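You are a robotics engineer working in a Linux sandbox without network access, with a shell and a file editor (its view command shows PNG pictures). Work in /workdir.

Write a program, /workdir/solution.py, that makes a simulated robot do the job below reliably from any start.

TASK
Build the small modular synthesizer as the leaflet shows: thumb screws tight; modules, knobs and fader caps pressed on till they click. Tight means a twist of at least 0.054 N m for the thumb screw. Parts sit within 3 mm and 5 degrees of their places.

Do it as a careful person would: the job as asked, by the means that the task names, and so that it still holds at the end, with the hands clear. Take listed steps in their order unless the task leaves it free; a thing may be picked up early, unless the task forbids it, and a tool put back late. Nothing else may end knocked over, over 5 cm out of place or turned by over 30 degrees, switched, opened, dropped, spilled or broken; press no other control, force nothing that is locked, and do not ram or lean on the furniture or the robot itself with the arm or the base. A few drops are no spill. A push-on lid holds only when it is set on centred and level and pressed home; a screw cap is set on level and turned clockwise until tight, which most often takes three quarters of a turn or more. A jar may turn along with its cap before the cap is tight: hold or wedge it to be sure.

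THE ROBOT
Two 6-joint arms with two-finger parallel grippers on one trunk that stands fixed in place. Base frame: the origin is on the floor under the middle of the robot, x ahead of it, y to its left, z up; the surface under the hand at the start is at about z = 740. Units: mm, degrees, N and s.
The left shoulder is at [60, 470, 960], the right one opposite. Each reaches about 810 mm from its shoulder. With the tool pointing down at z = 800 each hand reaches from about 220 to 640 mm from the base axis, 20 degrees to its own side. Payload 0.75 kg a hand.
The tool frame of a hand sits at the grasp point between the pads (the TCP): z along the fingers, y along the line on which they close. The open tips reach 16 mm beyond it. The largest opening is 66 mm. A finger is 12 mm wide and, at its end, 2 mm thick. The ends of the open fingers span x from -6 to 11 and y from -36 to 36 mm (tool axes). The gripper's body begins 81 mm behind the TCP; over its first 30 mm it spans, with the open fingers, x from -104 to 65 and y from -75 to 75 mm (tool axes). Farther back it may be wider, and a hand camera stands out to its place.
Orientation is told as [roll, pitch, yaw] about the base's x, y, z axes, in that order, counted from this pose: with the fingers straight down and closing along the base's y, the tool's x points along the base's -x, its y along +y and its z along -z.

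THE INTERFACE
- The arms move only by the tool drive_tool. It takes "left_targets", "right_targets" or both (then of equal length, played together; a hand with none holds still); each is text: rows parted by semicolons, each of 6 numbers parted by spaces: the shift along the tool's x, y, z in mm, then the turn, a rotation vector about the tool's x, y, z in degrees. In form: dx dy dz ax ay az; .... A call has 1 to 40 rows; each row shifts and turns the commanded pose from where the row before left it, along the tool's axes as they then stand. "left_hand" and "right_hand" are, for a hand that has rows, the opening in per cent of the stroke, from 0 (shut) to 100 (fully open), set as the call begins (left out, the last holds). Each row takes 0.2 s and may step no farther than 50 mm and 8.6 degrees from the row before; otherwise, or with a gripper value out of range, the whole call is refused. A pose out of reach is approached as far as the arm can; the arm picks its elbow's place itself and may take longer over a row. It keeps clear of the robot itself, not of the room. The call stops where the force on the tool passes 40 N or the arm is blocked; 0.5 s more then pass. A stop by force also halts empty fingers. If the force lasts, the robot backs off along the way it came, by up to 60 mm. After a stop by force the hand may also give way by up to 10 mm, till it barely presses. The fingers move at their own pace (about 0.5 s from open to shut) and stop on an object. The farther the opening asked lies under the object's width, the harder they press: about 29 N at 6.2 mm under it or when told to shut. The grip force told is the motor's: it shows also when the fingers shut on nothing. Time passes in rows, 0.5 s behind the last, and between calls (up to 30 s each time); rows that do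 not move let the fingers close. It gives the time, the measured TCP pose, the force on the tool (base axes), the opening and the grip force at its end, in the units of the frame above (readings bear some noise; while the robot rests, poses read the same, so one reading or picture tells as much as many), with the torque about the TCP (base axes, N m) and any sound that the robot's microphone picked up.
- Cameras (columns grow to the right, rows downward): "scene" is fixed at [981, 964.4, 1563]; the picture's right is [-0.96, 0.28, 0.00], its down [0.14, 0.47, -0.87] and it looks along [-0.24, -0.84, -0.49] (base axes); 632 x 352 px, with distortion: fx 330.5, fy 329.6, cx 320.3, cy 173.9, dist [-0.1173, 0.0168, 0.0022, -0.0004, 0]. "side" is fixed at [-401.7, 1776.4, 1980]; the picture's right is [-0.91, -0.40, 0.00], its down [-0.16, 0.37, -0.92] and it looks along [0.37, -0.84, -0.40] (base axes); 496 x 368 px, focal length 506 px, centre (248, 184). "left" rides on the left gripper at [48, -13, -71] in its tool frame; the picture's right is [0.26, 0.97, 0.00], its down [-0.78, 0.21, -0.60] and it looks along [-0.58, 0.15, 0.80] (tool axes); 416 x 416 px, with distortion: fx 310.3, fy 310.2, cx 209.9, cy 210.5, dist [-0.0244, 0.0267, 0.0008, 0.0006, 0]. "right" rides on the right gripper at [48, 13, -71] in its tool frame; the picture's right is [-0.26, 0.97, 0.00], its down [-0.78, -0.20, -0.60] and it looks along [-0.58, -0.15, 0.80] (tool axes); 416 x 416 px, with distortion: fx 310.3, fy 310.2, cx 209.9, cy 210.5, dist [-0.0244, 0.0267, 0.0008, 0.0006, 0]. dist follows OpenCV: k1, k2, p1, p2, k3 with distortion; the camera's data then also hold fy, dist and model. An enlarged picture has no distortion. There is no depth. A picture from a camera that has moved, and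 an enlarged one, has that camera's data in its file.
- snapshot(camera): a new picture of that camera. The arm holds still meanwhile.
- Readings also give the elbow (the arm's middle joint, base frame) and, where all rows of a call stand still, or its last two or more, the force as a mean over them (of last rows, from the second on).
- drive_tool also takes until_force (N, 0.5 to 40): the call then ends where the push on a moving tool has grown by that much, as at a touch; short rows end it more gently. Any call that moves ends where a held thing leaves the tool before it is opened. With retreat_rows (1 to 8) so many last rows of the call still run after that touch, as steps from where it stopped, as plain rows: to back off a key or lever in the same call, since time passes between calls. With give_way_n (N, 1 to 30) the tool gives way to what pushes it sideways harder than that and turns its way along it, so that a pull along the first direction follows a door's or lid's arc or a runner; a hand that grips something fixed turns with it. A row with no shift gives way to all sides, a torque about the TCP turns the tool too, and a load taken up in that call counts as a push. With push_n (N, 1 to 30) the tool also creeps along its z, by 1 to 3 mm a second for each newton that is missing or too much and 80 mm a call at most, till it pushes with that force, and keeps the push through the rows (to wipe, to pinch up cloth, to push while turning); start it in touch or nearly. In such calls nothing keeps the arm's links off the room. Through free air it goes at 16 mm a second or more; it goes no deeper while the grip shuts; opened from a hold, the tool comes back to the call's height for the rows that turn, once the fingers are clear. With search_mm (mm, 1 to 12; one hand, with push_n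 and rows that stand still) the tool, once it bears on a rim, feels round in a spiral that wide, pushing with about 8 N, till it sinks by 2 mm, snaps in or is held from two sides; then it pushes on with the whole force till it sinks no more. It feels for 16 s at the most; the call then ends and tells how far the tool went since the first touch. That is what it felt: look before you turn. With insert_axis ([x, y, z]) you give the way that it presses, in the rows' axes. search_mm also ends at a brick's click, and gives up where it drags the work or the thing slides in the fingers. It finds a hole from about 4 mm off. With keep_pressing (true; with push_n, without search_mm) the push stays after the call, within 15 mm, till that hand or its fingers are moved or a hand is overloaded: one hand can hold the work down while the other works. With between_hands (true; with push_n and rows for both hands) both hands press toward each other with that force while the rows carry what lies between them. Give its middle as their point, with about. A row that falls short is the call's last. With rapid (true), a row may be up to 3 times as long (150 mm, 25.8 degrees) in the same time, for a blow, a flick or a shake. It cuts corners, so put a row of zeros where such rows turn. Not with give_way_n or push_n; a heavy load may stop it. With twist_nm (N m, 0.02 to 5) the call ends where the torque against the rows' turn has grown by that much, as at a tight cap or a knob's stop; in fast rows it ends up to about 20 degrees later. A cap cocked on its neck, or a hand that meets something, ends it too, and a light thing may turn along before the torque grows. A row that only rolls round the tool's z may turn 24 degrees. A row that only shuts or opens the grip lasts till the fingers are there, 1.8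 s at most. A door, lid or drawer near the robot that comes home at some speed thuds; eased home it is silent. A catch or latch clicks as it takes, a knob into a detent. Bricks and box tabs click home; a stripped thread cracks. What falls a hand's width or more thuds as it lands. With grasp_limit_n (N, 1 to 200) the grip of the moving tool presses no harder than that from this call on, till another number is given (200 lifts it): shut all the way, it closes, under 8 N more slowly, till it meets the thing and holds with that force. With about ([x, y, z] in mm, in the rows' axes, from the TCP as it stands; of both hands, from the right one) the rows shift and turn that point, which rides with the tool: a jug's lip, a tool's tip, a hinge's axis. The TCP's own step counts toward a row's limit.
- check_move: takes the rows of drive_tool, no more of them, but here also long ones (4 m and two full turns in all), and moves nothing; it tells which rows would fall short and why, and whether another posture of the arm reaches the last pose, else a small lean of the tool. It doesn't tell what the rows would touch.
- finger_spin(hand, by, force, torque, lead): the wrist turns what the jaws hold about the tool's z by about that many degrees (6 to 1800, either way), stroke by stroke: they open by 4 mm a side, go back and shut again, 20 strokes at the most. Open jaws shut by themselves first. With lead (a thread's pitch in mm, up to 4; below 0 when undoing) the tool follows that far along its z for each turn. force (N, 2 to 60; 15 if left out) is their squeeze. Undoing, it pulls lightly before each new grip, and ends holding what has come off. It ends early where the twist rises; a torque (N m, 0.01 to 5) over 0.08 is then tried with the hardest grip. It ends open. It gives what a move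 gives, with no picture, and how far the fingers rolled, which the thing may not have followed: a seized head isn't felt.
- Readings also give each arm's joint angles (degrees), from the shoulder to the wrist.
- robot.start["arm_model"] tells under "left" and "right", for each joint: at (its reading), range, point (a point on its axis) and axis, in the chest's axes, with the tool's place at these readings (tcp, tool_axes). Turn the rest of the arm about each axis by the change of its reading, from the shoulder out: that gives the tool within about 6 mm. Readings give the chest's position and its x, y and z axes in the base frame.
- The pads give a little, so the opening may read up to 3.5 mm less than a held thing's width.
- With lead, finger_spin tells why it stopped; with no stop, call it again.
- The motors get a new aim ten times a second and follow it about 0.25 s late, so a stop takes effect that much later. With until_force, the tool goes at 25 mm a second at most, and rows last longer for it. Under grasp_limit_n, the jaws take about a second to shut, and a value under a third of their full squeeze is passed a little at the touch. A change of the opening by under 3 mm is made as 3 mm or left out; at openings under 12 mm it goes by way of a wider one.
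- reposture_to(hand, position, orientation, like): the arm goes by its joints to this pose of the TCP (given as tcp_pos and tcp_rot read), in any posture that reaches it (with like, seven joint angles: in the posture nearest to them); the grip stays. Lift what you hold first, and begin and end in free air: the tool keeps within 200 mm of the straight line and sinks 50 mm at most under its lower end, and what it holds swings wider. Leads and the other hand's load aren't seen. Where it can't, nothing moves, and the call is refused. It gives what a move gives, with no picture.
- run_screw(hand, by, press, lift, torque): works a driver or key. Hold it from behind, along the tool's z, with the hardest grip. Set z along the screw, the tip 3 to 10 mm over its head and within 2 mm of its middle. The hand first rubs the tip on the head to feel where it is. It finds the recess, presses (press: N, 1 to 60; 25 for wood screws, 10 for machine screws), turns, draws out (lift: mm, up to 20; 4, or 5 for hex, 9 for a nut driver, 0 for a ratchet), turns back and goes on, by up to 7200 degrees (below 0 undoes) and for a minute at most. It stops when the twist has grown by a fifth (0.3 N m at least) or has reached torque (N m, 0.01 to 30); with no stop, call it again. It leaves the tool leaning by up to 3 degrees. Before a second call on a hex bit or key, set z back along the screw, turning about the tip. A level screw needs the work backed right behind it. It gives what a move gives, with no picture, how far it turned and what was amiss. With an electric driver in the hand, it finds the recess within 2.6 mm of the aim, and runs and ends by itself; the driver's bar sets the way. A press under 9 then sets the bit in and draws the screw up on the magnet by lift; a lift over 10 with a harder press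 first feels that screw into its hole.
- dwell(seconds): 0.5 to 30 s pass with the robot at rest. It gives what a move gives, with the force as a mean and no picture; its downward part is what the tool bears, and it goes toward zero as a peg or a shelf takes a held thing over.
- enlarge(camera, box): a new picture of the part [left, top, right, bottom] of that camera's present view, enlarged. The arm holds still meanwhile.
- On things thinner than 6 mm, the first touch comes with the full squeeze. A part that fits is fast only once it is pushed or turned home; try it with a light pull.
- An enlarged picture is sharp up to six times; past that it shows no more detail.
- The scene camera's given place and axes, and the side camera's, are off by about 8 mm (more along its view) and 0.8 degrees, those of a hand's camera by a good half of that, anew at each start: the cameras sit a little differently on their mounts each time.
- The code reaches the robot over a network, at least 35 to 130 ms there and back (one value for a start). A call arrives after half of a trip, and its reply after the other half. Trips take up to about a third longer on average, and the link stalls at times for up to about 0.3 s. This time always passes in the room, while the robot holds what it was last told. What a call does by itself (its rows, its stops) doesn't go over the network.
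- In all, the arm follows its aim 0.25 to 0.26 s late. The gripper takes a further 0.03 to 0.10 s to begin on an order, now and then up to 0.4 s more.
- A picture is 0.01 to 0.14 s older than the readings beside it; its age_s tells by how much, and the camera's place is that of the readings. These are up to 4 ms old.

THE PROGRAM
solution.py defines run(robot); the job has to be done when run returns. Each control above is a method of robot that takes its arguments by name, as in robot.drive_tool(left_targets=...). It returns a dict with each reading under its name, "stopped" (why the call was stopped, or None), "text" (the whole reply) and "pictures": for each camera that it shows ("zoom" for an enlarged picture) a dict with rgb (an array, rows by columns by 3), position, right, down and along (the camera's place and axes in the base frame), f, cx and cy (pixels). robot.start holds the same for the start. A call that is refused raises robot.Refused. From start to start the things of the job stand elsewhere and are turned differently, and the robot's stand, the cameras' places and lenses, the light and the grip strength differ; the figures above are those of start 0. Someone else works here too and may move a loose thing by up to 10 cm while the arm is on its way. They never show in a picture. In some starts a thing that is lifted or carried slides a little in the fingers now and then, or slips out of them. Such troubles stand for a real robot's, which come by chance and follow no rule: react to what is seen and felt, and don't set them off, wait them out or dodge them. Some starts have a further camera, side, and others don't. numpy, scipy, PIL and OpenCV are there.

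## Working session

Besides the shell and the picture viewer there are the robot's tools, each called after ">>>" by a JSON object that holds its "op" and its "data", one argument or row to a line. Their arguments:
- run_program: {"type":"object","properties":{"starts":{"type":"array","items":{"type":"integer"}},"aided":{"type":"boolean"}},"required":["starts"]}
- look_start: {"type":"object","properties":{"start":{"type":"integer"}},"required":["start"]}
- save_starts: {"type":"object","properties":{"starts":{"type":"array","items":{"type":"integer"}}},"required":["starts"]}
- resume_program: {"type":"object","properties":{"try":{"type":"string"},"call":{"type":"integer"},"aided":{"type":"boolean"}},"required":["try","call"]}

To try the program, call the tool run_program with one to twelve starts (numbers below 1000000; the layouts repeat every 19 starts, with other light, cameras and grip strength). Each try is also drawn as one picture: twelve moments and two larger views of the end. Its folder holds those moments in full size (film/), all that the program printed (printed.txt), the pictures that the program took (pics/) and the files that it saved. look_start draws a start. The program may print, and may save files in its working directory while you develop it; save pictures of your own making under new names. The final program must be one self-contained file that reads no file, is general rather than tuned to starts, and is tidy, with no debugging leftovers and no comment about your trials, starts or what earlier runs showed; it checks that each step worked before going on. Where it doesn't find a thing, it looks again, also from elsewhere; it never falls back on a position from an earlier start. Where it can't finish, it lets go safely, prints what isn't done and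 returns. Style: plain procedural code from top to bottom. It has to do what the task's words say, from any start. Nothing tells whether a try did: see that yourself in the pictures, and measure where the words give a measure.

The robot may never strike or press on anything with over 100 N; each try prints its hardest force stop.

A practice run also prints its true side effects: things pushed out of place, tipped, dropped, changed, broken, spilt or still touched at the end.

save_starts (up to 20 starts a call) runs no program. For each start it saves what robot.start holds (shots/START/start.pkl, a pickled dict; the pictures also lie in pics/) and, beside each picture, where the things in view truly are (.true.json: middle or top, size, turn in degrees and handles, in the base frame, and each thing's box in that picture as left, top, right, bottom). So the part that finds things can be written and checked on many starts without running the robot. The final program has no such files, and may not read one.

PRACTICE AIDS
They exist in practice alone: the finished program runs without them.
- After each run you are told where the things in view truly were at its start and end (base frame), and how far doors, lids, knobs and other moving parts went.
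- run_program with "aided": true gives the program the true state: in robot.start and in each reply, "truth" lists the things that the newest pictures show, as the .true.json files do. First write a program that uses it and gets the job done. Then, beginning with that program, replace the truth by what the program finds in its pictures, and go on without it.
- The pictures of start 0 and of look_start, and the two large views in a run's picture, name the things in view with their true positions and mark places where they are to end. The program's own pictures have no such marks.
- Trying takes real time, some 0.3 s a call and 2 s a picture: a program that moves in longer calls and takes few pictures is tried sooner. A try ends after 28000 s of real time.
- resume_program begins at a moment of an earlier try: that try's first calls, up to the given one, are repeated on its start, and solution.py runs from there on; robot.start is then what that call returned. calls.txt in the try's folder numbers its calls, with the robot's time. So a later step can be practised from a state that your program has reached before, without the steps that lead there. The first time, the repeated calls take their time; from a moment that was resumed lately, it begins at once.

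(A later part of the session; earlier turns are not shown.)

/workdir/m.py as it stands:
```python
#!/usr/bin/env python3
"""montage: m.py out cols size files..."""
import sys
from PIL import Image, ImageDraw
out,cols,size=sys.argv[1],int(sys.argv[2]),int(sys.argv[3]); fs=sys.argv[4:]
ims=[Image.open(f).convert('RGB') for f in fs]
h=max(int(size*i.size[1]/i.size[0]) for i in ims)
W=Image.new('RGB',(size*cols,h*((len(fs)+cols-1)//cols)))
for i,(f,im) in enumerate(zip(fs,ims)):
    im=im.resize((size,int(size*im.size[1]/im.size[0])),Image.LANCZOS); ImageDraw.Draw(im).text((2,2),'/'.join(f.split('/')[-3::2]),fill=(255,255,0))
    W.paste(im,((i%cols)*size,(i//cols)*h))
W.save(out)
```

```bash
cd /workdir && ls runs | tail -30; ls runs/052_start223; head -120 runs/052_start223/log.txt | cut -c1-220
```

```text
049_start197
049_start198
049_start199
049_start200
049_start202
050_start203
050_start204
050_start205
050_start206
050_start207
050_start208
050_start209
050_start210
050_start211
050_start212
050_start213
050_start214
051_start215
051_start216
051_start217
051_start218
051_start219
051_start220
051_start221
051_start222
051_start223
051_start224
051_start225
051_start226
052_start223
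calls.pkl
calls.txt
cp_s1.pkl
cp_s2.pkl
cp_survey.pkl
f001.jpg
f012.jpg
f015.jpg
f018.jpg
f021.jpg
f024.jpg
f027.jpg
f036.jpg
f041.jpg
f044.jpg
f047.jpg
f051.jpg
f054.jpg
f057.jpg
f060.jpg
f063.jpg
f066.jpg
f069.jpg
f072.jpg
f075.jpg
f078.jpg
f080.jpg
f083.jpg
f085.jpg
f088.jpg
f091.jpg
f120.jpg
film
film.png
log.txt
pics
printed.txt
solution.py
v002.jpg
v003.jpg
v004.jpg
v005.jpg
v006.jpg
v007.jpg
v008.jpg
v009.jpg
v010.jpg
v011.jpg
v013.jpg
v014.jpg
v016.jpg
v017.jpg
v019.jpg
v020.jpg
v022.jpg
v023.jpg
v025.jpg
v026.jpg
v028.jpg
v029.jpg
v030.jpg
v031.jpg
v032.jpg
v033.jpg
v034.jpg
v035.jpg
v037.jpg
v038.jpg
v039.jpg
v040.jpg
v042.jpg
v043.jpg
v045.jpg
v046.jpg
v048.jpg
v049.jpg
v050.jpg
v052.jpg
v053.jpg
v055.jpg
v056.jpg
v058.jpg
v059.jpg
v061.jpg
v062.jpg
v064.jpg
v065.jpg
v067.jpg
v068.jpg
v070.jpg
v071.jpg
v073.jpg
v074.jpg
v076.jpg
v077.jpg
v079.jpg
v081.jpg
v082.jpg
v084.jpg
v086.jpg
v087.jpg
v089.jpg
v090.jpg
v092.jpg
v093.jpg
v094.jpg
v095.jpg
v096.jpg
v097.jpg
v098.jpg
v099.jpg
v100.jpg
v101.jpg
v102.jpg
v103.jpg
v104.jpg
v105.jpg
v106.jpg
v107.jpg
v108.jpg
v109.jpg
v110.jpg
v111.jpg
v112.jpg
v113.jpg
v114.jpg
v115.jpg
v116.jpg
v117.jpg
v118.jpg
v119.jpg
v121.jpg
v122.jpg
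v123.jpg
v124.jpg
v125.jpg
v126.jpg
v127.jpg
   2.0    . r 2 [ 325.4 -449.6  959.4] lag [-0.24 -0.15  0.26 -0.08 -0.52 -0.33] F [7. 1. 1.] w 66.0 0.0
   5.2    . l 13 [ 334.1  400.6 1022.9] lag [-0.91 -0.98  0.14  0.69  0.32 -1.21] F [9. 0. 2.] w 66.0 0.0
   6.6    . l 2 [ 333.3  400.2 1023. ] lag [-0.11 -0.88  0.01  0.19  0.02 -0.13] F [ 7. -0.  0.] w 20.1 0.0
   8.2    . l 5 [ 415.6  256.3 1014.1] lag [-0.04  0.18 -1.12 -0.   -0.18 -0.16] F [-10.   3.  -3.] w 66.0 0.0
   9.4    . l 2 [ 417.7  255.6 1014.4] lag [-0.05  0.03  0.01  0.03  0.1  -0.02] F [-8.  3. -2.] w 19.7 0.0
  10.8    . l 4 [ 305.3  149.9 1024. ] lag [ 0.23 -1.22  0.78 -0.03 -0.04  0.1 ] F [11. -8.  3.] w 65.6 0.0
  12.0    . l 2 [ 305.8  150.9 1023.8] lag [ 0.08 -0.9   0.06 -0.32  0.    0.43] F [ 7. -6.  1.] w 19.9 0.0
  14.1    . l 7 [ 445.2   67.3 1015.1] lag [ 0.12  0.53 -0.99 -0.35 -0.15  0.01] F [-12.   9.  -4.] w 65.9 0.0
  15.3    . l 2 [ 446.9   66.7 1015. ] lag [ 0.07  0.01  0.18 -0.17 -0.14  0.36] F [-12.   9.  -4.] w 20.0 0.1
  16.8    . l 4 [ 333.   -19.6 1020.3] lag [ 0.25 -1.51  0.25 -0.51 -0.01 -0.07] F [ 4. -5. -2.] w 65.9 0.0
  18.0    . l 2 [ 333.6  -19.4 1020.8] lag [ 0.08 -0.93  0.15 -0.19  0.04  0.42] F [ 3. -4. -2.] w 20.0 0.0
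  19.0    . l 2 [ 403.4  -25.  1011.5] lag [-0.18  0.66 -0.47  0.33 -0.47  0.56] F [-11.  13.  -4.] w 65.9 0.1
  20.4    . l 2 [ 404.7  -25.5 1011.9] lag [-0.11  0.3  -0.28 -0.05  0.2   0.06] F [-9. 10. -4.] w 20.4 0.1
  20.4 fingers left 396666669999232329934112 [ 44.73 -17.28 -74.93]
  23.3    . l 4 [ 392.7    1.4 1090.5] lag [ 0.29 -0.9  -1.07 -0.4   1.2  -0.4 ] F [ 1. -1. -6.] w 66.0 0.2
  23.3 fits case s0.85 a1.20 [413.   2. 740.] tilt 0 hz -117 hx -118
  24.8    . l 2 [ 394.2  -13.6 1050.2] lag [-0.22  0.61  0.62  0.25 -0.06  0.37] F [ 2. -1.  5.] w 66.0 0.0
  24.8 view 2 joints -1_finger:0.06 1_finger:0.57 case:0.99
  27.3    . l 8 [281.4  -8.2 972.4] lag [-0.02 -1.01 -0.01 -0.08 -0.4  -0.03] F [  6. -13.   1.] w 66.0 0.1
  27.3 view 3 joints -1_finger:0.06 1_finger:0.57 case:0.92
  29.7    . l 7 [409.2 107.1 924.8] lag [-0.15  0.17  0.62 -0.3   0.1  -0.32] F [ 2. -1.  3.] w 66.0 0.0
  29.7 view 4 joints -1_finger:0.06 1_finger:0.57 case:0.92
  31.5    . l 4 [346.3 -10.4 936.5] lag [ 0.02  0.21 -0.74  0.89 -0.55 -0.59] F [-9. 10. -0.] w 66.0 0.0
  31.5 view 5 joints -1_finger:0.06 1_finger:0.57 case:0.90
  33.5    . l 4 [427.9  59.1 905.7] lag [-0.31  0.26 -0.16  0.01 -0.   -0.08] F [-11.   9.  -1.] w 66.0 0.0
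  33.5 view 6 joints -1_finger:0.06 1_finger:0.57 case:0.97
  35.7    . l 6 [ 443.1  -16.5 1074.6] lag [ 0.26 -1.48 -0.27 -0.27 -0.27  0.24] F [ 2. -2. -5.] w 66.0 0.0
  35.7 view 7 look -1_finger:0.06 1_finger:0.57 case:0.96
  37.2    . l 4 [ 420.1  131.5 1085.3] lag [ 0.41 -0.04  0.08  0.01  0.51  0.71] F [10. -7.  2.] w 66.0 0.0
  37.2 view 8 look -1_finger:0.06 1_finger:0.57 case:0.97
  37.2 leaflet [703.  -20.  -92.1] 1.3891544
  39.0    . l 5 [ 443.4  247.7 1021.6] lag [-0.28  1.04  0.38 -0.08  0.17 -0.62] F [ 2. -1.  3.] w 66.0 0.1
  39.0 view 9 look -1_finger:0.06 1_finger:0.57 case:0.74
  41.7    . l 8 [255.  226.1 931.1] lag [-0.33 -0.66  0.54  0.73 -0.65  0.21] F [ 6. -6.  0.] w 66.0 0.0
  41.7 view 10 look -1_finger:0.06 1_finger:0.57
  45.9    . l 15 [323.3 333.9 932. ] lag [-0.16 -0.81  0.22  0.04 -0.5  -0.97] F [ 7.  2. -1.] w 66.0 0.2
  45.9 view 11 look -1_finger:0.06 1_finger:0.57 case:0.81
  45.9 fits red module s0.77 a1.00 [327. 261. 776.] tilt 3 hz -173 hx 5 | s0.33 a0.82 [333. 262. 764.] tilt 25 hz -175 hx 5
  52.7    . l 10 [386.4 238.  916.3] lag [-0.38  0.03 -0.56  0.5  -0.53 -0.05] F [-6.  4. -0.] w 66.0 0.1
  52.7 view 13 look -1_finger:0.06 1_finger:0.57 red_module:0.44
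  56.1    . l 12 [459.8 343.8 923.5] lag [ 0.09 -0.21  0.72  0.02 -0.24 -0.63] F [2. 0. 5.] w 66.0 0.1
  56.1 view 14 look -1_finger:0.06 1_finger:0.57 case:0.90 red_module:0.91
  56.1 fits blue module s0.93 a0.83 [459. 274. 777.] tilt 1 hz -163 hx 6 | s0.33 a0.71 [465. 275. 765.] tilt 25 hz -174 hx 6
  62.4    . l 10 [520.6 305.6 900.3] lag [-0.08 -0.3  -0.67  0.64 -0.35  0.64] F [-8.  3.  0.] w 66.0 0.0
  62.4 view 16 look -1_finger:0.06 1_finger:0.57
  65.6    . l 11 [593.7 417.2 908. ] lag [ 0.14 -0.25 -0.27 -0.19  0.27 -0.47] F [-11.  -2.  -0.] w 66.0 0.0
  65.6 view 17 look -1_finger:0.06 1_finger:0.57 blue_module:0.88
  65.6 fits yellow module s0.82 a0.81 [598. 344. 763.] tilt 8 hz 58 hx 146 | s0.39 a0.68 [598. 344. 763.] tilt 25 hz 146 hx 148
  73.8    . l 18 [180.2 254.6 916. ] lag [-1.35 -0.63  0.64  0.45 -0.2  -1.02] F [ 4. -6.  0.] w 66.0 0.0
  73.8 view 19 look -1_finger:0.06 1_finger:0.57 red_module:0.75 blue_module:0.85
  77.8    . l 15 [285.  311.2 911.9] lag [ 0.49  0.37  0.04 -0.46  0.21 -0.41] F [-0. -1.  2.] w 66.0 0.1
  77.8 view 20 look -1_finger:0.06 1_finger:0.57 red_module:0.74
  77.8 fits green module s0.78 a0.85 [258. 255. 777.] tilt 2 hz -160 hx 6 | s0.33 a0.72 [263. 254. 765.] tilt 24 hz -176 hx 6
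  85.0    . l 11 [321.1 232.1 917.1] lag [-0.17 -0.18 -0.54  0.59 -0.53  0.11] F [-5.  5. -0.] w 66.0 0.0
  85.0 view 22 look -1_finger:0.06 1_finger:0.57 case:0.83 red_module:0.86 blue_module:0.84 yellow_module:0.79 green_module:0.58
  89.1    . l 15 [396.4 336.7 933. ] lag [ 0.17 -1.01  0.67  0.34 -0.21 -1.03] F [ 8. -0. -1.] w 66.0 0.1
  89.1 view 23 look -1_finger:0.06 1_finger:0.57 case:0.91 red_module:0.76 blue_module:0.87 green_module:0.87
  89.1 fits white module s0.95 a0.84 [395. 268. 776.] tilt 0 hz -17 hx 6 | s0.47 a0.69 [395. 268. 776.] tilt 0 hz 107 hx -174
  96.5    . l 16 [ 274.8  204.3 1000.9] lag [-0.49 -1.28 -0.67  0.43  0.45  0.57] F [ 1. -1. -6.] w 66.0 0.1
  96.5 view 25 look -1_finger:0.06 1_finger:0.57 case:0.93 red_module:0.77 blue_module:0.83 yellow_module:0.70 green_module:0.71 white_module:0.94
 100.4    . l 15 [ 394.5  393.6 1010.8] lag [ 0.87 -0.98  0.87 -0.48 -0.34  0.3 ] F [8. 2. 2.] w 66.0 0.0
 100.4 view 26 look -1_finger:0.06 1_finger:0.57 case:0.91 red_module:0.68 blue_module:0.88 yellow_module:0.90 green_module:0.82 white_module:0.91
 100.4 fits holder s0.67 a0.17 [392. 268. 740.] tilt 0 hz 172 hx 6 | s0.34 a0.08 [603. 292. 740.] tilt 0 hz -146 hx 8
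 105.6    . l 20 [326.1 448.6 949.5] lag [-0.63 -0.34 -0.32  1.13 -0.16 -0.06] F [-7.  1. -3.] w 66.0 0.0
 107.4    . r 6 [ 326.8 -404.4 1019.2] lag [-0.07  0.63 -0.82  0.45  0.64  0.41] F [-7.  0. -2.] w 66.0 0.1
 108.8    . r 2 [ 327.2 -403.9 1020. ] lag [-0.07  0.07  0.01 -0.1  -0.27  0.01] F [-6.  0. -3.] w 19.8 0.1
 110.4    . r 5 [ 419.3 -256.6 1020.6] lag [ 0.04  0.17  0.03  0.19 -0.62  0.1 ] F [-8. -3. -2.] w 65.5 0.0
 111.6    . r 2 [ 420.5 -255.3 1021.1] lag [ 0.05 -0.02  0.35 -0.19 -0.09 -0.19] F [-9. -3. -2.] w 20.5 0.0
 113.1    . r 4 [ 309.9 -151.7 1026.1] lag [ 0.3  -1.17  0.9   0.   -0.16  0.14] F [10.  7.  3.] w 66.0 0.0
 114.3    . r 2 [ 309.7 -151.8 1026. ] lag [ 0.1  -0.97  0.08 -0.01 -0.09  0.01] F [9. 7. 1.] w 20.1 0.1
 116.3    . r 7 [ 446.6  -65.4 1013.4] lag [-0.21 -0.38 -0.04  0.13 -0.49  0.16] F [-9. -7. -4.] w 66.0 0.1
 117.5    . r 2 [ 448.9  -64.7 1014.1] lag [-0.02 -0.4   0.05  0.09  0.37 -0.21] F [-4. -3. -0.] w 20.0 0.1
 118.9    . r 4 [ 336.2   20.4 1014.8] lag [-0.14 -2.74  1.36  0.5  -0.27 -0.56] F [ 3.  4. -3.] w 65.7 0.1
 120.1    . r 2 [ 336.3   20.  1017. ] lag [-0.08 -0.74  0.12  0.15 -0.12 -0.04] F [ 3.  4. -2.] w 19.6 0.0
 121.7    . r 2 [ 404.7   26.  1016.6] lag [ 0.03  0.82 -0.22 -0.02 -0.07 -0.22] F [ -9. -12.  -4.] w 65.9 0.0
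 122.9    . r 2 [ 405.3   26.5 1017.3] lag [ 0.02  0.03  0.39  0.08 -0.38 -0.13] F [ -8. -10.  -4.] w 20.0 0.0
 122.9 fingers right 444449999993999934455222 [ 47.38  14.87 -73.3 ]
 125.5    . r 3 [ 388.8  -22.1 1051.5] lag [ 0.11 -0.64 -0.5   0.16  0.43  0.57] F [8. 8. 1.] w 65.9 0.1
 125.5 view 28 joints -1_finger:0.06 1_finger:0.57 -1_finger:0.06 1_finger:0.53 case:0.98
 128.2    . r 8 [288.6 -18.2 977.2] lag [-0.12 -0.8  -0.04 -0.03 -0.21 -0.59] F [ 7. 12.  2.] w 65.9 0.0
 128.2 view 29 joints -1_finger:0.06 1_finger:0.57 -1_finger:0.06 1_finger:0.53 case:0.93 blue_module:1.00 white_module:1.00 holder:0.65
 130.9    . r 7 [ 377.7 -135.4  927.3] lag [0.04 0.59 0.25 0.01 0.02 0.14] F [0. 1. 3.] w 65.9 0.0
 130.9 view 30 joints -1_finger:0.06 1_finger:0.57 -1_finger:0.06 1_finger:0.53 case:0.93 red_module:0.75 blue_module:0.87 white_module:0.84 holder:0.80
 133.0    . r 4 [386.9 -17.9 938.7] lag [-0.03  0.21 -0.49 -0.62 -0.54  0.6 ] F [-8. -8.  0.] w 65.9 0.0
 133.0 view 31 joints -1_finger:0.06 1_finger:0.57 -1_finger:0.06 1_finger:0.53 case:0.98 blue_module:0.95 holder:0.92
 134.7    . r 2 [361.6 -84.9 911.2] lag [-0.18 -1.2   0.42 -0.22  0.67 -0.09] F [ 9.  8. -2.] w 65.9 0.0
 134.7 view 32 joints -1_finger:0.06 1_finger:0.57 -1_finger:0.06 1_finger:0.53 case:0.96
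 137.0    . r 6 [ 445.4 -250.3 1023.8] lag [ 0.04 -1.4   0.52 -0.03 -0.98 -0.58] F [ 3.  1. -3.] w 65.9 0.0
 137.0 view 33 look -1_finger:0.06 1_finger:0.57 -1_finger:0.06 1_finger:0.53 case:0.65
 139.4    . r 7 [ 369.2 -447.9  999.3] lag [ 0.67 -0.81  0.53 -0.1  -0.61  0.88] F [ 8. -4. -2.] w 65.9 0.1
 139.4 view 34 look -1_finger:0.06 1_finger:0.57 -1_finger:0.06 1_finger:0.53 case:0.84
 142.9    . r 13 [ 260.3 -250.3  999.6] lag [ 0.08 -0.8  -0.32 -0.26  0.06 -0.23] F [ 1. -0. -4.] w 65.9 0.0
 142.9 view 35 look -1_finger:0.06 1_finger:0.57 -1_finger:0.06 1_finger:0.53 case:0.78
 142.9 fits board s0.71 a0.99 [ 374. -312.  740.] tilt 0 hz -143 hx -1
 145.3    . r 5 [ 265.9 -155.7 1016.3] lag [-0.25  0.21 -0.14  0.7   0.32 -0.08] F [-7. -5. -3.] w 65.9 0.0
 145.3 view 37 look -1_finger:0.06 1_finger:0.57 -1_finger:0.06 1_finger:0.53 case:0.85 board:0.67
 146.8    . r 4 [ 318.6  -35.8 1007.2] lag [ 0.2  -0.35  0.63  0.25 -0.78 -0.43] F [-7. -8. -1.] w 65.9 0.0
 146.8 view 38 look -1_finger:0.06 1_finger:0.57 -1_finger:0.06 1_finger:0.53 case:0.95 red_module:1.00 holder:0.88 board:0.74
 146.8 edge 182.0 0.006 55.0 11.596323
 150.7    . r 12 [ 427.1 -387.1  919.6] lag [-0.65 -1.69 -0.19 -0.85  0.1   0.23] F [ 8. -4. -2.] w 65.9 0.1
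 150.7 view 39 look -1_finger:0.06 1_finger:0.57 -1_finger:0.06 1_finger:0.53 case:0.75 board:0.74
 154.0    . r 11 [ 361.7 -277.6  922.7] lag [ 0.1  -0.88 -1.03  0.1   0.43 -0.72] F [ 1.  0. -3.] w 65.9 0.0
 154.0 view 40 look -1_finger:0.06 1_finger:0.57 -1_finger:0.06 1_finger:0.53 board:0.71
 154.0 fits cheek s0.88 a0.48 [ 432. -312.  772.] tilt 0 hz 106 hx -1 | s0.33 a0.15 [ 445. -309.  758.] tilt 91 hz -1 hx -98
 154.0 holes 106.0 0
 154.0 holes -74.0 -0.3
 159.9    . r 11 [ 506.9 -430.1  918.1] lag [ 0.09  0.01 -0.26 -0.25 -0.22  0.6 ] F [-7.  3.  1.] w 65.9 0.0
 159.9 view 42 look -1_finger:0.06 1_finger:0.57 -1_finger:0.06 1_finger:0.53 board:0.86 cheek:0.78
 162.7    . r 9 [ 480.5 -323.6  926.3] lag [ 0.34 -1.17  0.03 -0.87 -0.56  0.43] F [ 3.  0. -3.] w 65.9 0.0
 162.7 view 43 look -1_finger:0.06 1_finger:0.57 -1_finger:0.06 1_finger:0.53 board:0.82 cheek:0.90
 162.7 fits cheek s0.81 a0.37 [ 549. -362.  768.] tilt 8 hz 22 hx -128 | s0.79 a0.36 [ 549. -363.  768.] tilt 9 hz 25 hx 52
 162.7 holes 22.0 0
 162.7 holes -158.0 -0.3
 167.8    . r 8 [ 287.2 -333.   856.1] lag [-0.4   0.16  1.32  0.45  0.38 -0.47] F [0. 0. 4.] w 65.9 0.0
 167.8 view 45 look -1_finger:0.06 1_finger:0.57 -1_finger:0.06 1_finger:0.53
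 171.2    . r 12 [ 214.4 -261.   862.4] lag [ 0.09 -0.67 -0.55 -0.59 -0.09 -0.15] F [ 1.  2. -4.] w 65.9 0.0
 171.2 view 46 look -1_finger:0.06 1_finger:0.57 -1_finger:0.06 1_finger:0.53 board:1.00
 171.2 fits red knob s0.76 a1.16 [ 258. -285.  757.] tilt 0 hz 74 hx -0 | s0.49 a0.20 [ 258. -285.  757.] tilt 90 hz 93 hx 56
 175.0    . r 9 [ 312.2 -332.4 1024.8] lag [ 0.1  -0.12 -0.52  0.17 -0.02  0.29] F [ 1.  1. -4.] w 65.9 0.1
 175.0 view 48 look -1_finger:0.06 1_finger:0.57 -1_finger:0.06 1_finger:0.53 case:0.86 board:0.70 cheek:0.94 cheek:0.82 red_knob:0.74
```

```bash
cd /workdir && grep -v "^ *[0-9.]* *\. [lr] " runs/052_start223/log.txt | awk '$1>200' | grep -E "STEP|GRIP|PECK|in tool|MISHAP|LEFT|watch" | cut -c1-200 | sed -n 1,140p
```

```text
 279.2 STEP 0 cheek
 285.7 view 92 watch -1_finger:0.06 1_finger:0.57 -1_finger:0.06 1_finger:0.53 board:0.93 cheek:0.00 cheek:0.94 red_knob:0.93 screw:0.92 screw:0.88
 285.7        cheek [ 430.9 -311.7  772.3] yaw 179.4 tilt 0.4 in tool [ 1.6  -1.93 63.42] [-0.    0.01 -1.  ]
 293.9 GRIP cheek 15.1 16 [-0.56 -0.39  0.9 ]
 293.9 view 93 watch -1_finger:0.06 1_finger:0.57 -1_finger:0.06 1_finger:0.53 board:0.96 cheek:0.74 cheek:0.96 screw:0.86
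 293.9        cheek [ 431.3 -311.4  772.1] yaw 179.9 tilt 1.7 in tool [-0.36 -0.05 14.22] [ 0.    0.01 -1.  ]
 303.2 view 94 watch -1_finger:0.06 1_finger:0.57 -1_finger:0.06 1_finger:0.53 case:0.86 board:0.56 cheek:0.75 white_knob:1.00
 303.2        cheek [ 329.3 -146.5  820. ] yaw 65.0 tilt 2.3 in tool [-1.24 -0.03 14.37] [ 0.05  0.01 -1.  ]
 306.1 view 95 watch -1_finger:0.06 1_finger:0.57 -1_finger:0.06 1_finger:0.53 case:0.84 board:0.51 cheek:0.83
 306.1        cheek [ 330.7 -144.9  794.8] yaw 62.6 tilt 1.7 in tool [-0.46 -0.   14.76] [ 0.01  0.   -1.  ]
 319.9 PECK cheek [0. 0. 0.] [-0.6   1.11 -0.57  0.71 -0.08 -0.14] [ -6. -10.  15.]
 319.9 view 96 watch -1_finger:0.06 1_finger:0.57 -1_finger:0.06 1_finger:0.53 case:0.83 board:0.83 cheek:0.84
 319.9        cheek [ 332.3 -140.3  770.9] yaw 64.1 tilt 0.5 in tool [-1.   -0.18 14.18] [ 0.03  0.   -1.  ]
 323.9 view 97 watch -1_finger:0.06 1_finger:0.57 -1_finger:0.06 1_finger:0.53 case:0.90 board:0.51 cheek:0.73
 323.9        cheek [ 331.7 -140.   770.8] yaw 63.6 tilt 0.2 in tool [-2.86  2.21 58.57] [ 0.03 -0.01 -1.  ]
 323.9 LEFT cheek [-0.17 -0.24 -0.1  -0.13 -0.1   0.2 ] False
 325.4 view 98 watch -1_finger:0.06 1_finger:0.57 -1_finger:0.06 1_finger:0.53 case:0.92 board:0.58 cheek:0.58
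 325.4        case [395.6 -14.5 739.9] yaw -116.9 tilt 0.0 in tool [   1.55 -138.26   98.52] [ 0.   -0.01 -1.  ]
 335.7 STEP 1 cheek
 341.8 view 99 watch -1_finger:0.06 1_finger:0.57 -1_finger:0.06 1_finger:0.53 board:0.80 cheek:0.42
 341.8        cheek [ 548.4 -362.2  768. ] yaw -128.0 tilt 6.0 in tool [-4.2  -1.68 56.49] [ 0.02  0.01 -1.  ]
 352.2 GRIP cheek 15.1 16 [ 0.37  0.02 -0.4 ]
 352.2 view 100 watch -1_finger:0.06 1_finger:0.57 -1_finger:0.06 1_finger:0.53 board:0.86 cheek:0.55
 352.2        cheek [ 548.9 -363.1  768.1] yaw -127.2 tilt 5.0 in tool [-1.12 -0.11 15.14] [ 0.04  0.01 -1.  ]
 358.9 view 101 watch -1_finger:0.06 1_finger:0.57 -1_finger:0.06 1_finger:0.53 case:0.97 red_module:0.85 green_module:0.88 holder:0.87 cheek:1.00
 358.9        cheek [252.8  -0.8 788.2] yaw -0.8 tilt 2.9 in tool [-0.45  0.35 15.52] [ 0.01 -0.03 -1.  ]
 368.2 view 102 watch -1_finger:0.06 1_finger:0.57 -1_finger:0.06 1_finger:0.53 case:0.98 red_module:0.82 green_module:0.80 white_module:0.68 holder:0.76 cheek:0.85
 368.2        cheek [250.4   0.9 761.3] yaw 0.4 tilt 1.1 in tool [-3.36  0.97 57.77] [ 0.01 -0.05 -1.  ]
 376.8 view 103 watch -1_finger:0.06 1_finger:0.57 -1_finger:0.06 1_finger:0.53 case:0.88 board:0.93 cheek:0.01 red_knob:1.00 blue_knob:0.84 white_knob:0.88 cap:1.00 screw:0.54
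 376.8        cheek [250.2   0.4 763.8] yaw -179.8 tilt 1.2 in tool [-10.45   4.89  44.77] [ 0.04 -0.   -1.  ]
 388.1 GRIP cheek 15.1 16 [ 0.44 -0.68  0.98]
 388.1 view 104 watch -1_finger:0.06 1_finger:0.57 -1_finger:0.06 1_finger:0.53 case:0.91 cheek:0.64 blue_knob:1.00
 388.1        cheek [249.9   0.2 763.5] yaw 179.9 tilt 1.4 in tool [-1.31 -0.16 14.2 ] [ 0.04  0.01 -1.  ]
 393.1 view 105 watch -1_finger:0.06 1_finger:0.57 -1_finger:0.06 1_finger:0.53 case:0.80 holder:0.98 cheek:0.85
 393.1        cheek [463.3 116.5 819.8] yaw -117.3 tilt 1.7 in tool [-1.66 -0.54 14.68] [ 0.06  0.03 -1.  ]
 396.1 view 106 watch -1_finger:0.06 1_finger:0.57 -1_finger:0.06 1_finger:0.53 case:0.83 holder:0.95 cheek:0.87
 396.1        cheek [460.9 112.5 796.8] yaw -117.1 tilt 2.7 in tool [-1.64 -1.09 15.15] [ 0.06  0.07 -1.  ]
 402.9 PECK cheek [0. 0. 0.] [ 0.15  0.77 17.    1.43 -0.73  0.01] [-6.  6. 10.]
 407.3 view 107 watch -1_finger:0.06 1_finger:0.57 -1_finger:0.06 1_finger:0.53 case:0.83 holder:1.00 cheek:0.83
 407.3        cheek [462.5 111.6 801.4] yaw -117.0 tilt 3.4 in tool [-2.13 -1.42 15.42] [ 0.09  0.09 -0.99]
 412.2 PECK cheek [0. 0. 0.] [-0.11  0.3  17.25  0.71 -1.26  0.03] [-12.  10.   8.]
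 416.6 view 108 watch -1_finger:0.06 1_finger:0.57 -1_finger:0.06 1_finger:0.53 case:0.81 holder:0.98 cheek:0.87
 416.6        cheek [463.1 113.5 801.1] yaw -117.2 tilt 2.5 in tool [-2.56 -1.67 15.57] [ 0.1   0.1  -0.99]
 422.4 PECK cheek [0. 0. 0.] [ 0.08  1.02 16.44  0.68 -1.67  0.02] [ 8. -7.  8.]
 426.8 view 109 watch -1_finger:0.06 1_finger:0.57 -1_finger:0.06 1_finger:0.53 case:0.78 holder:1.00 cheek:0.86
 426.8        cheek [463.1 115.  801.8] yaw -116.9 tilt 3.4 in tool [-3.35 -1.89 15.59] [ 0.14  0.11 -0.98]
 436.6 PECK cheek [ 0.01 -2.04  0.  ] [ 0.25 -2.57 16.06  1.34 -0.48  0.05] [ 6. -8. 14.]
 440.9 view 110 watch -1_finger:0.06 1_finger:0.57 -1_finger:0.06 1_finger:0.53 case:0.79 holder:1.00 cheek:0.81
 440.9        cheek [463.3 112.2 801.1] yaw -116.9 tilt 2.9 in tool [-4.05 -2.08 15.58] [ 0.17  0.13 -0.98]
 450.7 PECK cheek [0.62 1.83 0.  ] [ 1.38  1.66 15.83  1.21  0.04 -0.1 ] [ 7. -8. 13.]
 455.1 view 111 watch -1_finger:0.06 1_finger:0.57 -1_finger:0.06 1_finger:0.53 case:0.70 holder:0.98 cheek:0.83
 455.1        cheek [462.5 114.6 795.4] yaw -117.0 tilt 2.0 in tool [-4.82 -2.3  15.47] [ 0.2   0.14 -0.97]
 462.8 PECK cheek [-1.1  -0.48  0.  ] [-1.15  1.76 15.79  1.84 -2.25  0.18] [ 13. -11.  12.]
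 467.0 view 112 watch -1_finger:0.06 1_finger:0.57 -1_finger:0.06 1_finger:0.53 case:0.32 blue_module:1.00 holder:0.97 cheek:0.87
 467.0        cheek [462.5 113.8 799.2] yaw -117.3 tilt 2.6 in tool [-5.38 -2.42 15.4 ] [ 0.22  0.14 -0.96]
 475.0 PECK cheek [ 1.1  -1.52  0.  ] [ 1.75 -1.48 15.71  1.45  0.03 -0.18] [ 10. -11.  10.]
 479.0 view 113 watch -1_finger:0.06 1_finger:0.57 -1_finger:0.06 1_finger:0.53 case:0.68 blue_module:1.00 holder:1.00 cheek:0.86
 479.0        cheek [462.9 114.8 799.3] yaw -117.3 tilt 2.7 in tool [-6.01 -2.53 15.31] [ 0.25  0.15 -0.96]
 485.8 PECK cheek [-0.5   3.19  0.  ] [-0.59  2.87 15.63  1.63 -1.59  0.02] [ 13. -13.   9.]
 490.0 view 114 watch -1_finger:0.06 1_finger:0.57 -1_finger:0.06 1_finger:0.53 case:0.47 blue_module:1.00 holder:0.96 cheek:0.81
 490.0        cheek [459.7 115.7 792.6] yaw -117.2 tilt 1.6 in tool [-6.52 -2.64 15.19] [ 0.27  0.16 -0.95]
 496.6 PECK cheek [-0.51 -3.52  0.  ] [ 0.07 -2.33 15.72  1.49 -1.2  -0.06] [ 0. -1. 16.]
 501.0 view 115 watch -1_finger:0.06 1_finger:0.57 -1_finger:0.06 1_finger:0.53 case:0.51 blue_module:1.00 holder:0.98 cheek:0.78
 501.0        cheek [461.1 116.1 793.3] yaw -117.6 tilt 2.2 in tool [-6.92 -2.76 15.03] [ 0.29  0.16 -0.94]
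 511.6 PECK cheek [1.44 2.05 0.  ] [ 1.06  2.66 15.7   2.   -1.28 -0.  ] [-5.  5. 12.]
 512.5 MISHAP the cheek doesn't go in
 518.2 view 116 watch -1_finger:0.06 1_finger:0.57 -1_finger:0.06 1_finger:0.53 case:0.96 holder:1.00 cheek:0.60
 518.2        cheek [267.6  92.8 790.4] yaw -149.2 tilt 1.6 in tool [-6.59 -2.48 14.78] [ 0.27  0.15 -0.95]
 527.0 view 117 watch -1_finger:0.06 1_finger:0.57 -1_finger:0.06 1_finger:0.53 case:0.93 holder:1.00 cheek:0.85
 527.0        cheek [267.6  93.2 761.3] yaw -149.2 tilt 2.5 in tool [-20.42  -5.32  58.56] [ 0.26  0.17 -0.95]
 527.9 STEP 1 cheek
 537.9 view 121 watch -1_finger:0.06 1_finger:0.57 -1_finger:0.06 1_finger:0.53 case:0.98 board:0.88 cheek:0.93
 537.9        cheek [268.6  92.6 762.7] yaw -149.0 tilt 0.9 in tool [-2.29 -0.7  58.07] [-0.    0.01 -1.  ]
 546.9 GRIP cheek 15.1 16 [-0.09 -0.33  1.37]
 546.9 view 122 watch -1_finger:0.06 1_finger:0.57 -1_finger:0.06 1_finger:0.53 case:0.95 cheek:0.75
 546.9        cheek [269.1  92.7 762.7] yaw -149.7 tilt 1.8 in tool [-0.56 -0.06 13.7 ] [ 0.02  0.01 -1.  ]
 551.2 view 123 watch -1_finger:0.06 1_finger:0.57 -1_finger:0.06 1_finger:0.53 case:0.85 holder:0.98 cheek:0.87
 551.2        cheek [461.9 116.  820.5] yaw -116.9 tilt 1.5 in tool [-0.69 -0.49 14.22] [ 0.03  0.04 -1.  ]
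 554.4 view 124 watch -1_finger:0.06 1_finger:0.57 -1_finger:0.06 1_finger:0.53 case:0.79 holder:0.97 cheek:0.87
 554.4        cheek [458.5 114.  793.6] yaw -117.2 tilt 2.0 in tool [-0.62 -0.89 14.67] [ 0.03  0.07 -1.  ]
 565.2 PECK cheek [0. 0. 0.] [ 0.63  0.52  5.39  0.92 -0.62 -0.15] [-0. -1.  8.]
 565.2 view 125 watch -1_finger:0.06 1_finger:0.57 -1_finger:0.06 1_finger:0.53 case:0.79 cheek:1.00
 565.2        cheek [458.3 110.1 776.1] yaw -117.4 tilt 3.0 in tool [-0.95 -1.4  15.01] [ 0.04  0.1  -0.99]
 569.2 view 126 watch -1_finger:0.06 1_finger:0.57 -1_finger:0.06 1_finger:0.53 case:0.86 holder:0.92 cheek:0.73
 569.2        cheek [458.7 111.3 770.7] yaw -116.7 tilt 0.1 in tool [-2.52 -5.92 61.39] [ 0.02  0.07 -1.  ]
 569.2 LEFT cheek [ 0.19  0.36 -0.43  0.11 -0.09  0.24] False
 570.8 view 127 watch -1_finger:0.06 1_finger:0.57 -1_finger:0.06 1_finger:0.53 case:0.90 holder:1.00 cheek:1.00
 570.8        case [394.7 -14.1 740. ] yaw -116.9 tilt 0.1 in tool [   4.28 -141.23   97.84] [-0.01 -0.   -1.  ]
 579.9 STEP 2 red module
```

```bash
cd /workdir && grep -n "cheek" src/10*.py src/20*.py src/65*.py src/70*.py | cut -c1-200; sed -n 1,60p src/30_frames.py
```

```text
src/20_parts.py:70:    'cheek': shape([box('walnut', (-7.85, 7.85), (-69.6, 69.6), (-22.9, 22.8), 0.35)]
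src/65_survey.py:113:    """Above or below 0 as the views show dowel holes, or none, in the underside of a cheek at T."""
src/65_survey.py:136:    floats = thing.family == 'cheek' and clearance(all_clues[0].scene, apply(best.pose, skin(thing.shape['corners'], 8))).min() > 12
src/65_survey.py:137:    needed = 0.58 if plainly else {'screw': 0.45, 'board': 0.35, 'cheek': 0.68 - min(best.area, 0.4) / 2}.get(thing.family, 0.52)
src/65_survey.py:139:    return not (on_mat or sunk or floats) and best.area > (0.04 if thing.family == 'cheek' else 0.08) and best.support > needed
src/65_survey.py:162:        if thing.family in ('cheek', 'module'):
src/65_survey.py:172:        elif thing.family == 'cheek':
src/65_survey.py:303:    parts = [new_thing(kind) for kind in ['cheek'] * 2 + knobs + ['cap'] * 2 + ['screw'] * 5]
src/70_plan.py:8:        'cheek': [(along_x, 16, (0, y, z), 0, leans, abs(y) / 40) for y in range(-60, 61, 20) for z in (15, 9, -9)]
src/70_plan.py:25:    return pose(about(2, np.arange(0, 360, {'screw': 15, 'knob': 15, 'cap': 180, 'cheek': 180}.get(family, 360))))
src/70_plan.py:92:    rests = {'cheek': [(UPRIGHT, 23, 0), (ON_SIDE, 8, 0), (ON_END, 70, 1), (ON_END.T, 70, 1)], 'module': [(about(0, 8), 22.2, 2)],
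# ---------------------------------------------------------------- what is known, and how well
# Each thing and each link of an arm is a frame: a pose in its parent's axes with six unknowns.
# world.doubt is the covariance of all these unknowns.

world = Record(robot=None, frames=[], things=[], arms=[], doubt=None, clicks=0)


def new_frame(name, parent, T, doubt, **more):
    count = 6 * len(world.frames)
    frame = Record(name=name, slot=slice(count, count + 6), parent=parent, pose=T, offsets=None, **more)
    world.frames.append(frame)
    world.doubt = np.pad(world.doubt, (0, 6))
    loosen(frame, doubt)
    return frame


def new_thing(kind):
    thing = new_frame(kind, None, pose(), 0, family=kind.split()[-1], shape=SHAPES[kind], known=False,
                      support=None, missed=False, seat=None, turns=0, presses=0, fumbles=0)
    world.things.append(thing)
    return thing


def loosen(frame, doubt):
    """Adds to the doubt of a frame's shift and turn. A held thing turns about the fingers' pads."""
    spread = np.eye(6)
    if any(frame is arm.holds for arm in world.arms):
        spread[:3, 3:] = np.cross(np.eye(3), frame.pose[:3, 3] - PADS).T * DEG
    world.doubt[frame.slot, frame.slot] += spread * np.square(doubt) @ spread.T


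def placed(frame):
    """The frame's pose in the base frame."""
    return pose() if frame is None else placed(frame.parent) @ frame.pose


def put(thing, T, doubt, parent=None):
    """Takes the thing to be at T (base frame) and to move with parent from now on."""
    thing.parent, thing.pose, thing.known = parent, inv(placed(parent)) @ T, True
    world.doubt[thing.slot] = world.doubt[:, thing.slot] = 0
    loosen(thing, doubt)


def rides_on(frame, carrier):
    return frame is not None and (frame is carrier or rides_on(frame.parent, carrier))


def is_held(thing):
    return any(thing.parent is arm.tool for arm in world.arms)


def named(kind):
    return [thing for thing in world.things if thing.name == kind]


def known_things(but=()):
    return [thing for thing in world.things if thing.known and not any(rides_on(thing, other) for other in but)]


def twists(frame):
```

```bash
cd /workdir && awk '$1>388 && $1<520' runs/052_start223/log.txt | grep -E " \. r |PECK|rel" | cut -c1-150 | awk 'NR%3==1' | head -70; ls runs/052_start223/pics | sed -n '100,125p'
```

```text
 400.0       rel [ 0.46  1.81 19.72  1.7  -0.94  0.06]
 402.9       rel [ 0.15  0.77 17.    1.43 -0.73  0.01]
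 411.2       rel [-0.54 -2.02 18.03  0.22 -1.17  0.08]
 420.5       rel [-0.46  0.28 19.38  0.31 -1.47  0.05]
 422.4 PECK cheek [0. 0. 0.] [ 0.08  1.02 16.44  0.68 -1.67  0.02] [ 8. -7.  8.]
 434.7       rel [ 0.08 -3.01 16.39  0.92 -0.49  0.  ]
 436.6 PECK cheek [ 0.01 -2.04  0.  ] [ 0.25 -2.57 16.06  1.34 -0.48  0.05] [ 6. -8. 14.]
 448.8       rel [ 1.11  0.74 16.14  0.43 -0.5  -0.08]
 450.7 PECK cheek [0.62 1.83 0.  ] [ 1.38  1.66 15.83  1.21  0.04 -0.1 ] [ 7. -8. 13.]
 462.8       rel [-1.15  1.76 15.79  1.84 -2.25  0.18]
 473.1       rel [ 1.31 -2.27 15.65  1.04 -0.27 -0.  ]
 475.0 PECK cheek [ 1.1  -1.52  0.  ] [ 1.75 -1.48 15.71  1.45  0.03 -0.18] [ 10. -11.  10.]
 485.8 PECK cheek [-0.5   3.19  0.  ] [-0.59  2.87 15.63  1.63 -1.59  0.02] [ 13. -13.   9.]
 494.7       rel [-0.88 -4.92 15.69  0.78 -1.13  0.03]
 496.6 PECK cheek [-0.51 -3.52  0.  ] [ 0.07 -2.33 15.72  1.49 -1.2  -0.06] [ 0. -1. 16.]
 509.6       rel [ 0.98  2.37 16.44  1.64 -1.11 -0.03]
 511.6 PECK cheek [1.44 2.05 0.  ] [ 1.06  2.66 15.7   2.   -1.28 -0.  ] [-5.  5. 12.]
111_right.png
113_right.json
113_right.png
115_right.json
115_right.png
118_right.json
118_right.png
120_right.json
120_right.png
122_right.json
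122_right.png
124_zoom.json
124_zoom.png
127_zoom.json
127_zoom.png
129_right.json
129_right.png
131_right.json
131_right.png
134_zoom.json
134_zoom.png
136_zoom.json
136_zoom.png
139_zoom.json
139_zoom.png
141_zoom.json
```

```bash
cd /workdir && python3 m.py /tmp/a.png 3 416 runs/052_start223/v10{4,5,6,7,9}.jpg runs/052_start223/v11{1,3,5,6}.jpg; sed -n 60,80p src/20_parts.py
```

```text
def finger_solids(s):
    return [wedge('finger', ((-20.5, 18.6), (5.25 * s, 25.2 * s), -36), ((-1.8, 8.2), (0.1 * s, 2.2 * s), 16.3), 0.1),
            wedge('finger', ((-30, 27), (8 * s, 42 * s), -81), ((-20.5, 18.6), (5.25 * s, 25.2 * s), -36), None),
            box('finger', (0, 27), (7 * s, 40 * s), (-81, -43), None)]


SHAPES = {
    'table': shape([box('table', (-1000, 2000), (-1500, 1500), (-40, 0), None)]),
    'case': shape(case_solids()), 'board': shape(board_solids()), 'holder': shape(holder_solids()),
    'leaflet': shape([wedge('paper', ((-210, 210), (-96, 96), 0), ((-210, 210), (37, 41), 265), None)]),
    'cheek': shape([box('walnut', (-7.85, 7.85), (-69.6, 69.6), (-22.9, 22.8), 0.35)]
                   + [spot('hole', 0, 45 * s, 3.3, -22.92, 0.4) for s in SIGNS]),
    'screw': shape([rod('steel', 0, 0, 6.8, (-5.5, 5), 0.35), rod('steel', 0, 0, 4, (-8.5, -5.5), 0.35),
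                    rod('steel', 0, 0, 1.6, (-18, -8.5), 0.35), spot('rail', 0, 0, 6.2, 5.48, 0.4)]),
    'cap': shape([box('green', (-6, 6), (-9, 9), (-8, 5.8), 0.35), box('green', (-5.5, 5.5), (-8.5, 8.5), (5.8, 7.8), 0.5),
                  box('white', (-0.9, 0.9), (-8.4, 8.4), (7.8, 8), 0.2), box('hole', (-3, 3), (-3, 3), (-8.02, -8), 0.3)]),
    **{colour + ' module': shape(module_solids(colour)) for colour in MODULES},
    **{colour + ' knob': shape(knob_solids(colour)) for colour in MODULES if colour != 'green'},
    **{f'{s} finger': shape(finger_solids(s)) for s in SIGNS},
}
```

View /tmp/a.png

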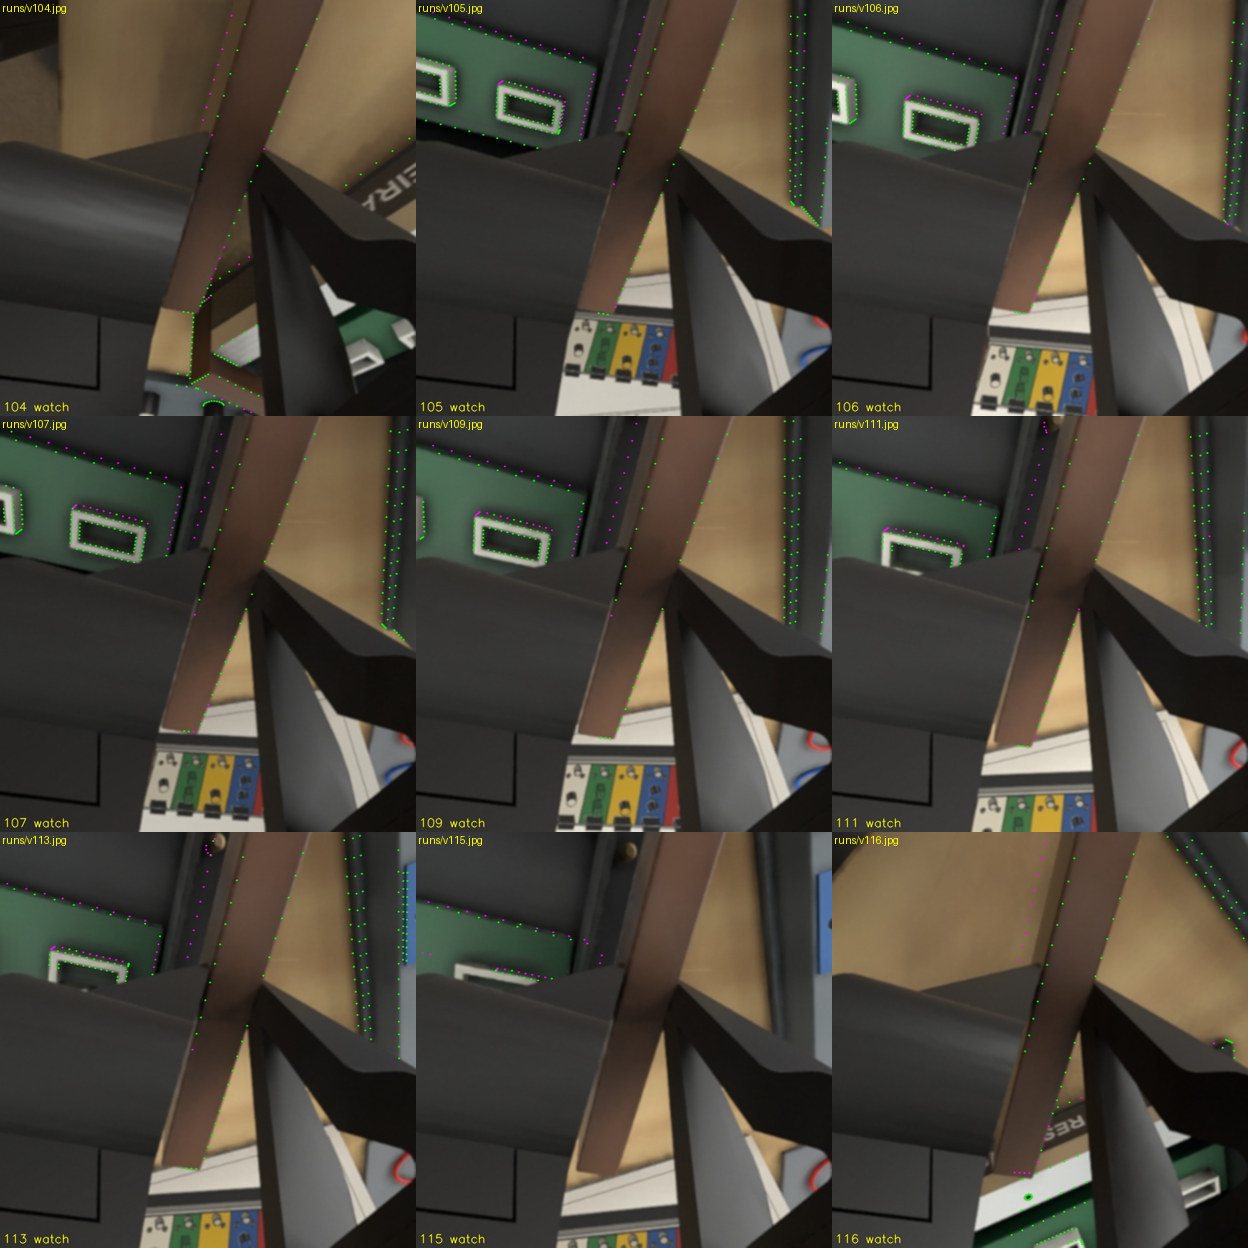

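```bash
cd /workdir && awk '$1>388 && $1<520' runs/052_start223/log.txt | grep -E "[0-9] +\. [lr] " | awk '{print $1,$3,$(NF-1),$NF}' | awk 'NR%4==1' | tr '\n' ';'
```

```text
388.1 l 15.1 29.9;394.1 l 15.1 30.1;398.1 l 15.1 30.0;401.9 l 15.1 30.0;406.1 l 15.1 29.5;410.2 l 15.1 29.6;414.5 l 15.0 30.1;418.6 l 15.0 29.8;422.4 l 15.0 30.1;426.8 l 15.0 29.9;430.8 l 15.0 30.0;434.7 l 15.0 29.8;439.0 l 15.0 29.6;443.1 l 15.0 29.6;446.9 l 15.0 30.0;450.7 l 15.0 29.1;455.1 l 15.0 29.9;459.0 l 15.0 30.3;462.8 l 15.0 30.6;467.0 l 15.0 29.8;472.1 l 15.0 29.8;475.9 l 15.0 29.8;480.0 l 15.0 30.2;483.9 l 15.0 30.1;487.9 l 15.0 29.7;492.8 l 15.0 29.6;496.6 l 15.0 29.9;501.0 l 15.0 30.3;505.8 l 15.0 30.3;509.6 l 15.0 30.2;513.3 l 15.0 30.2;519.5 l 15.0 30.0;
```

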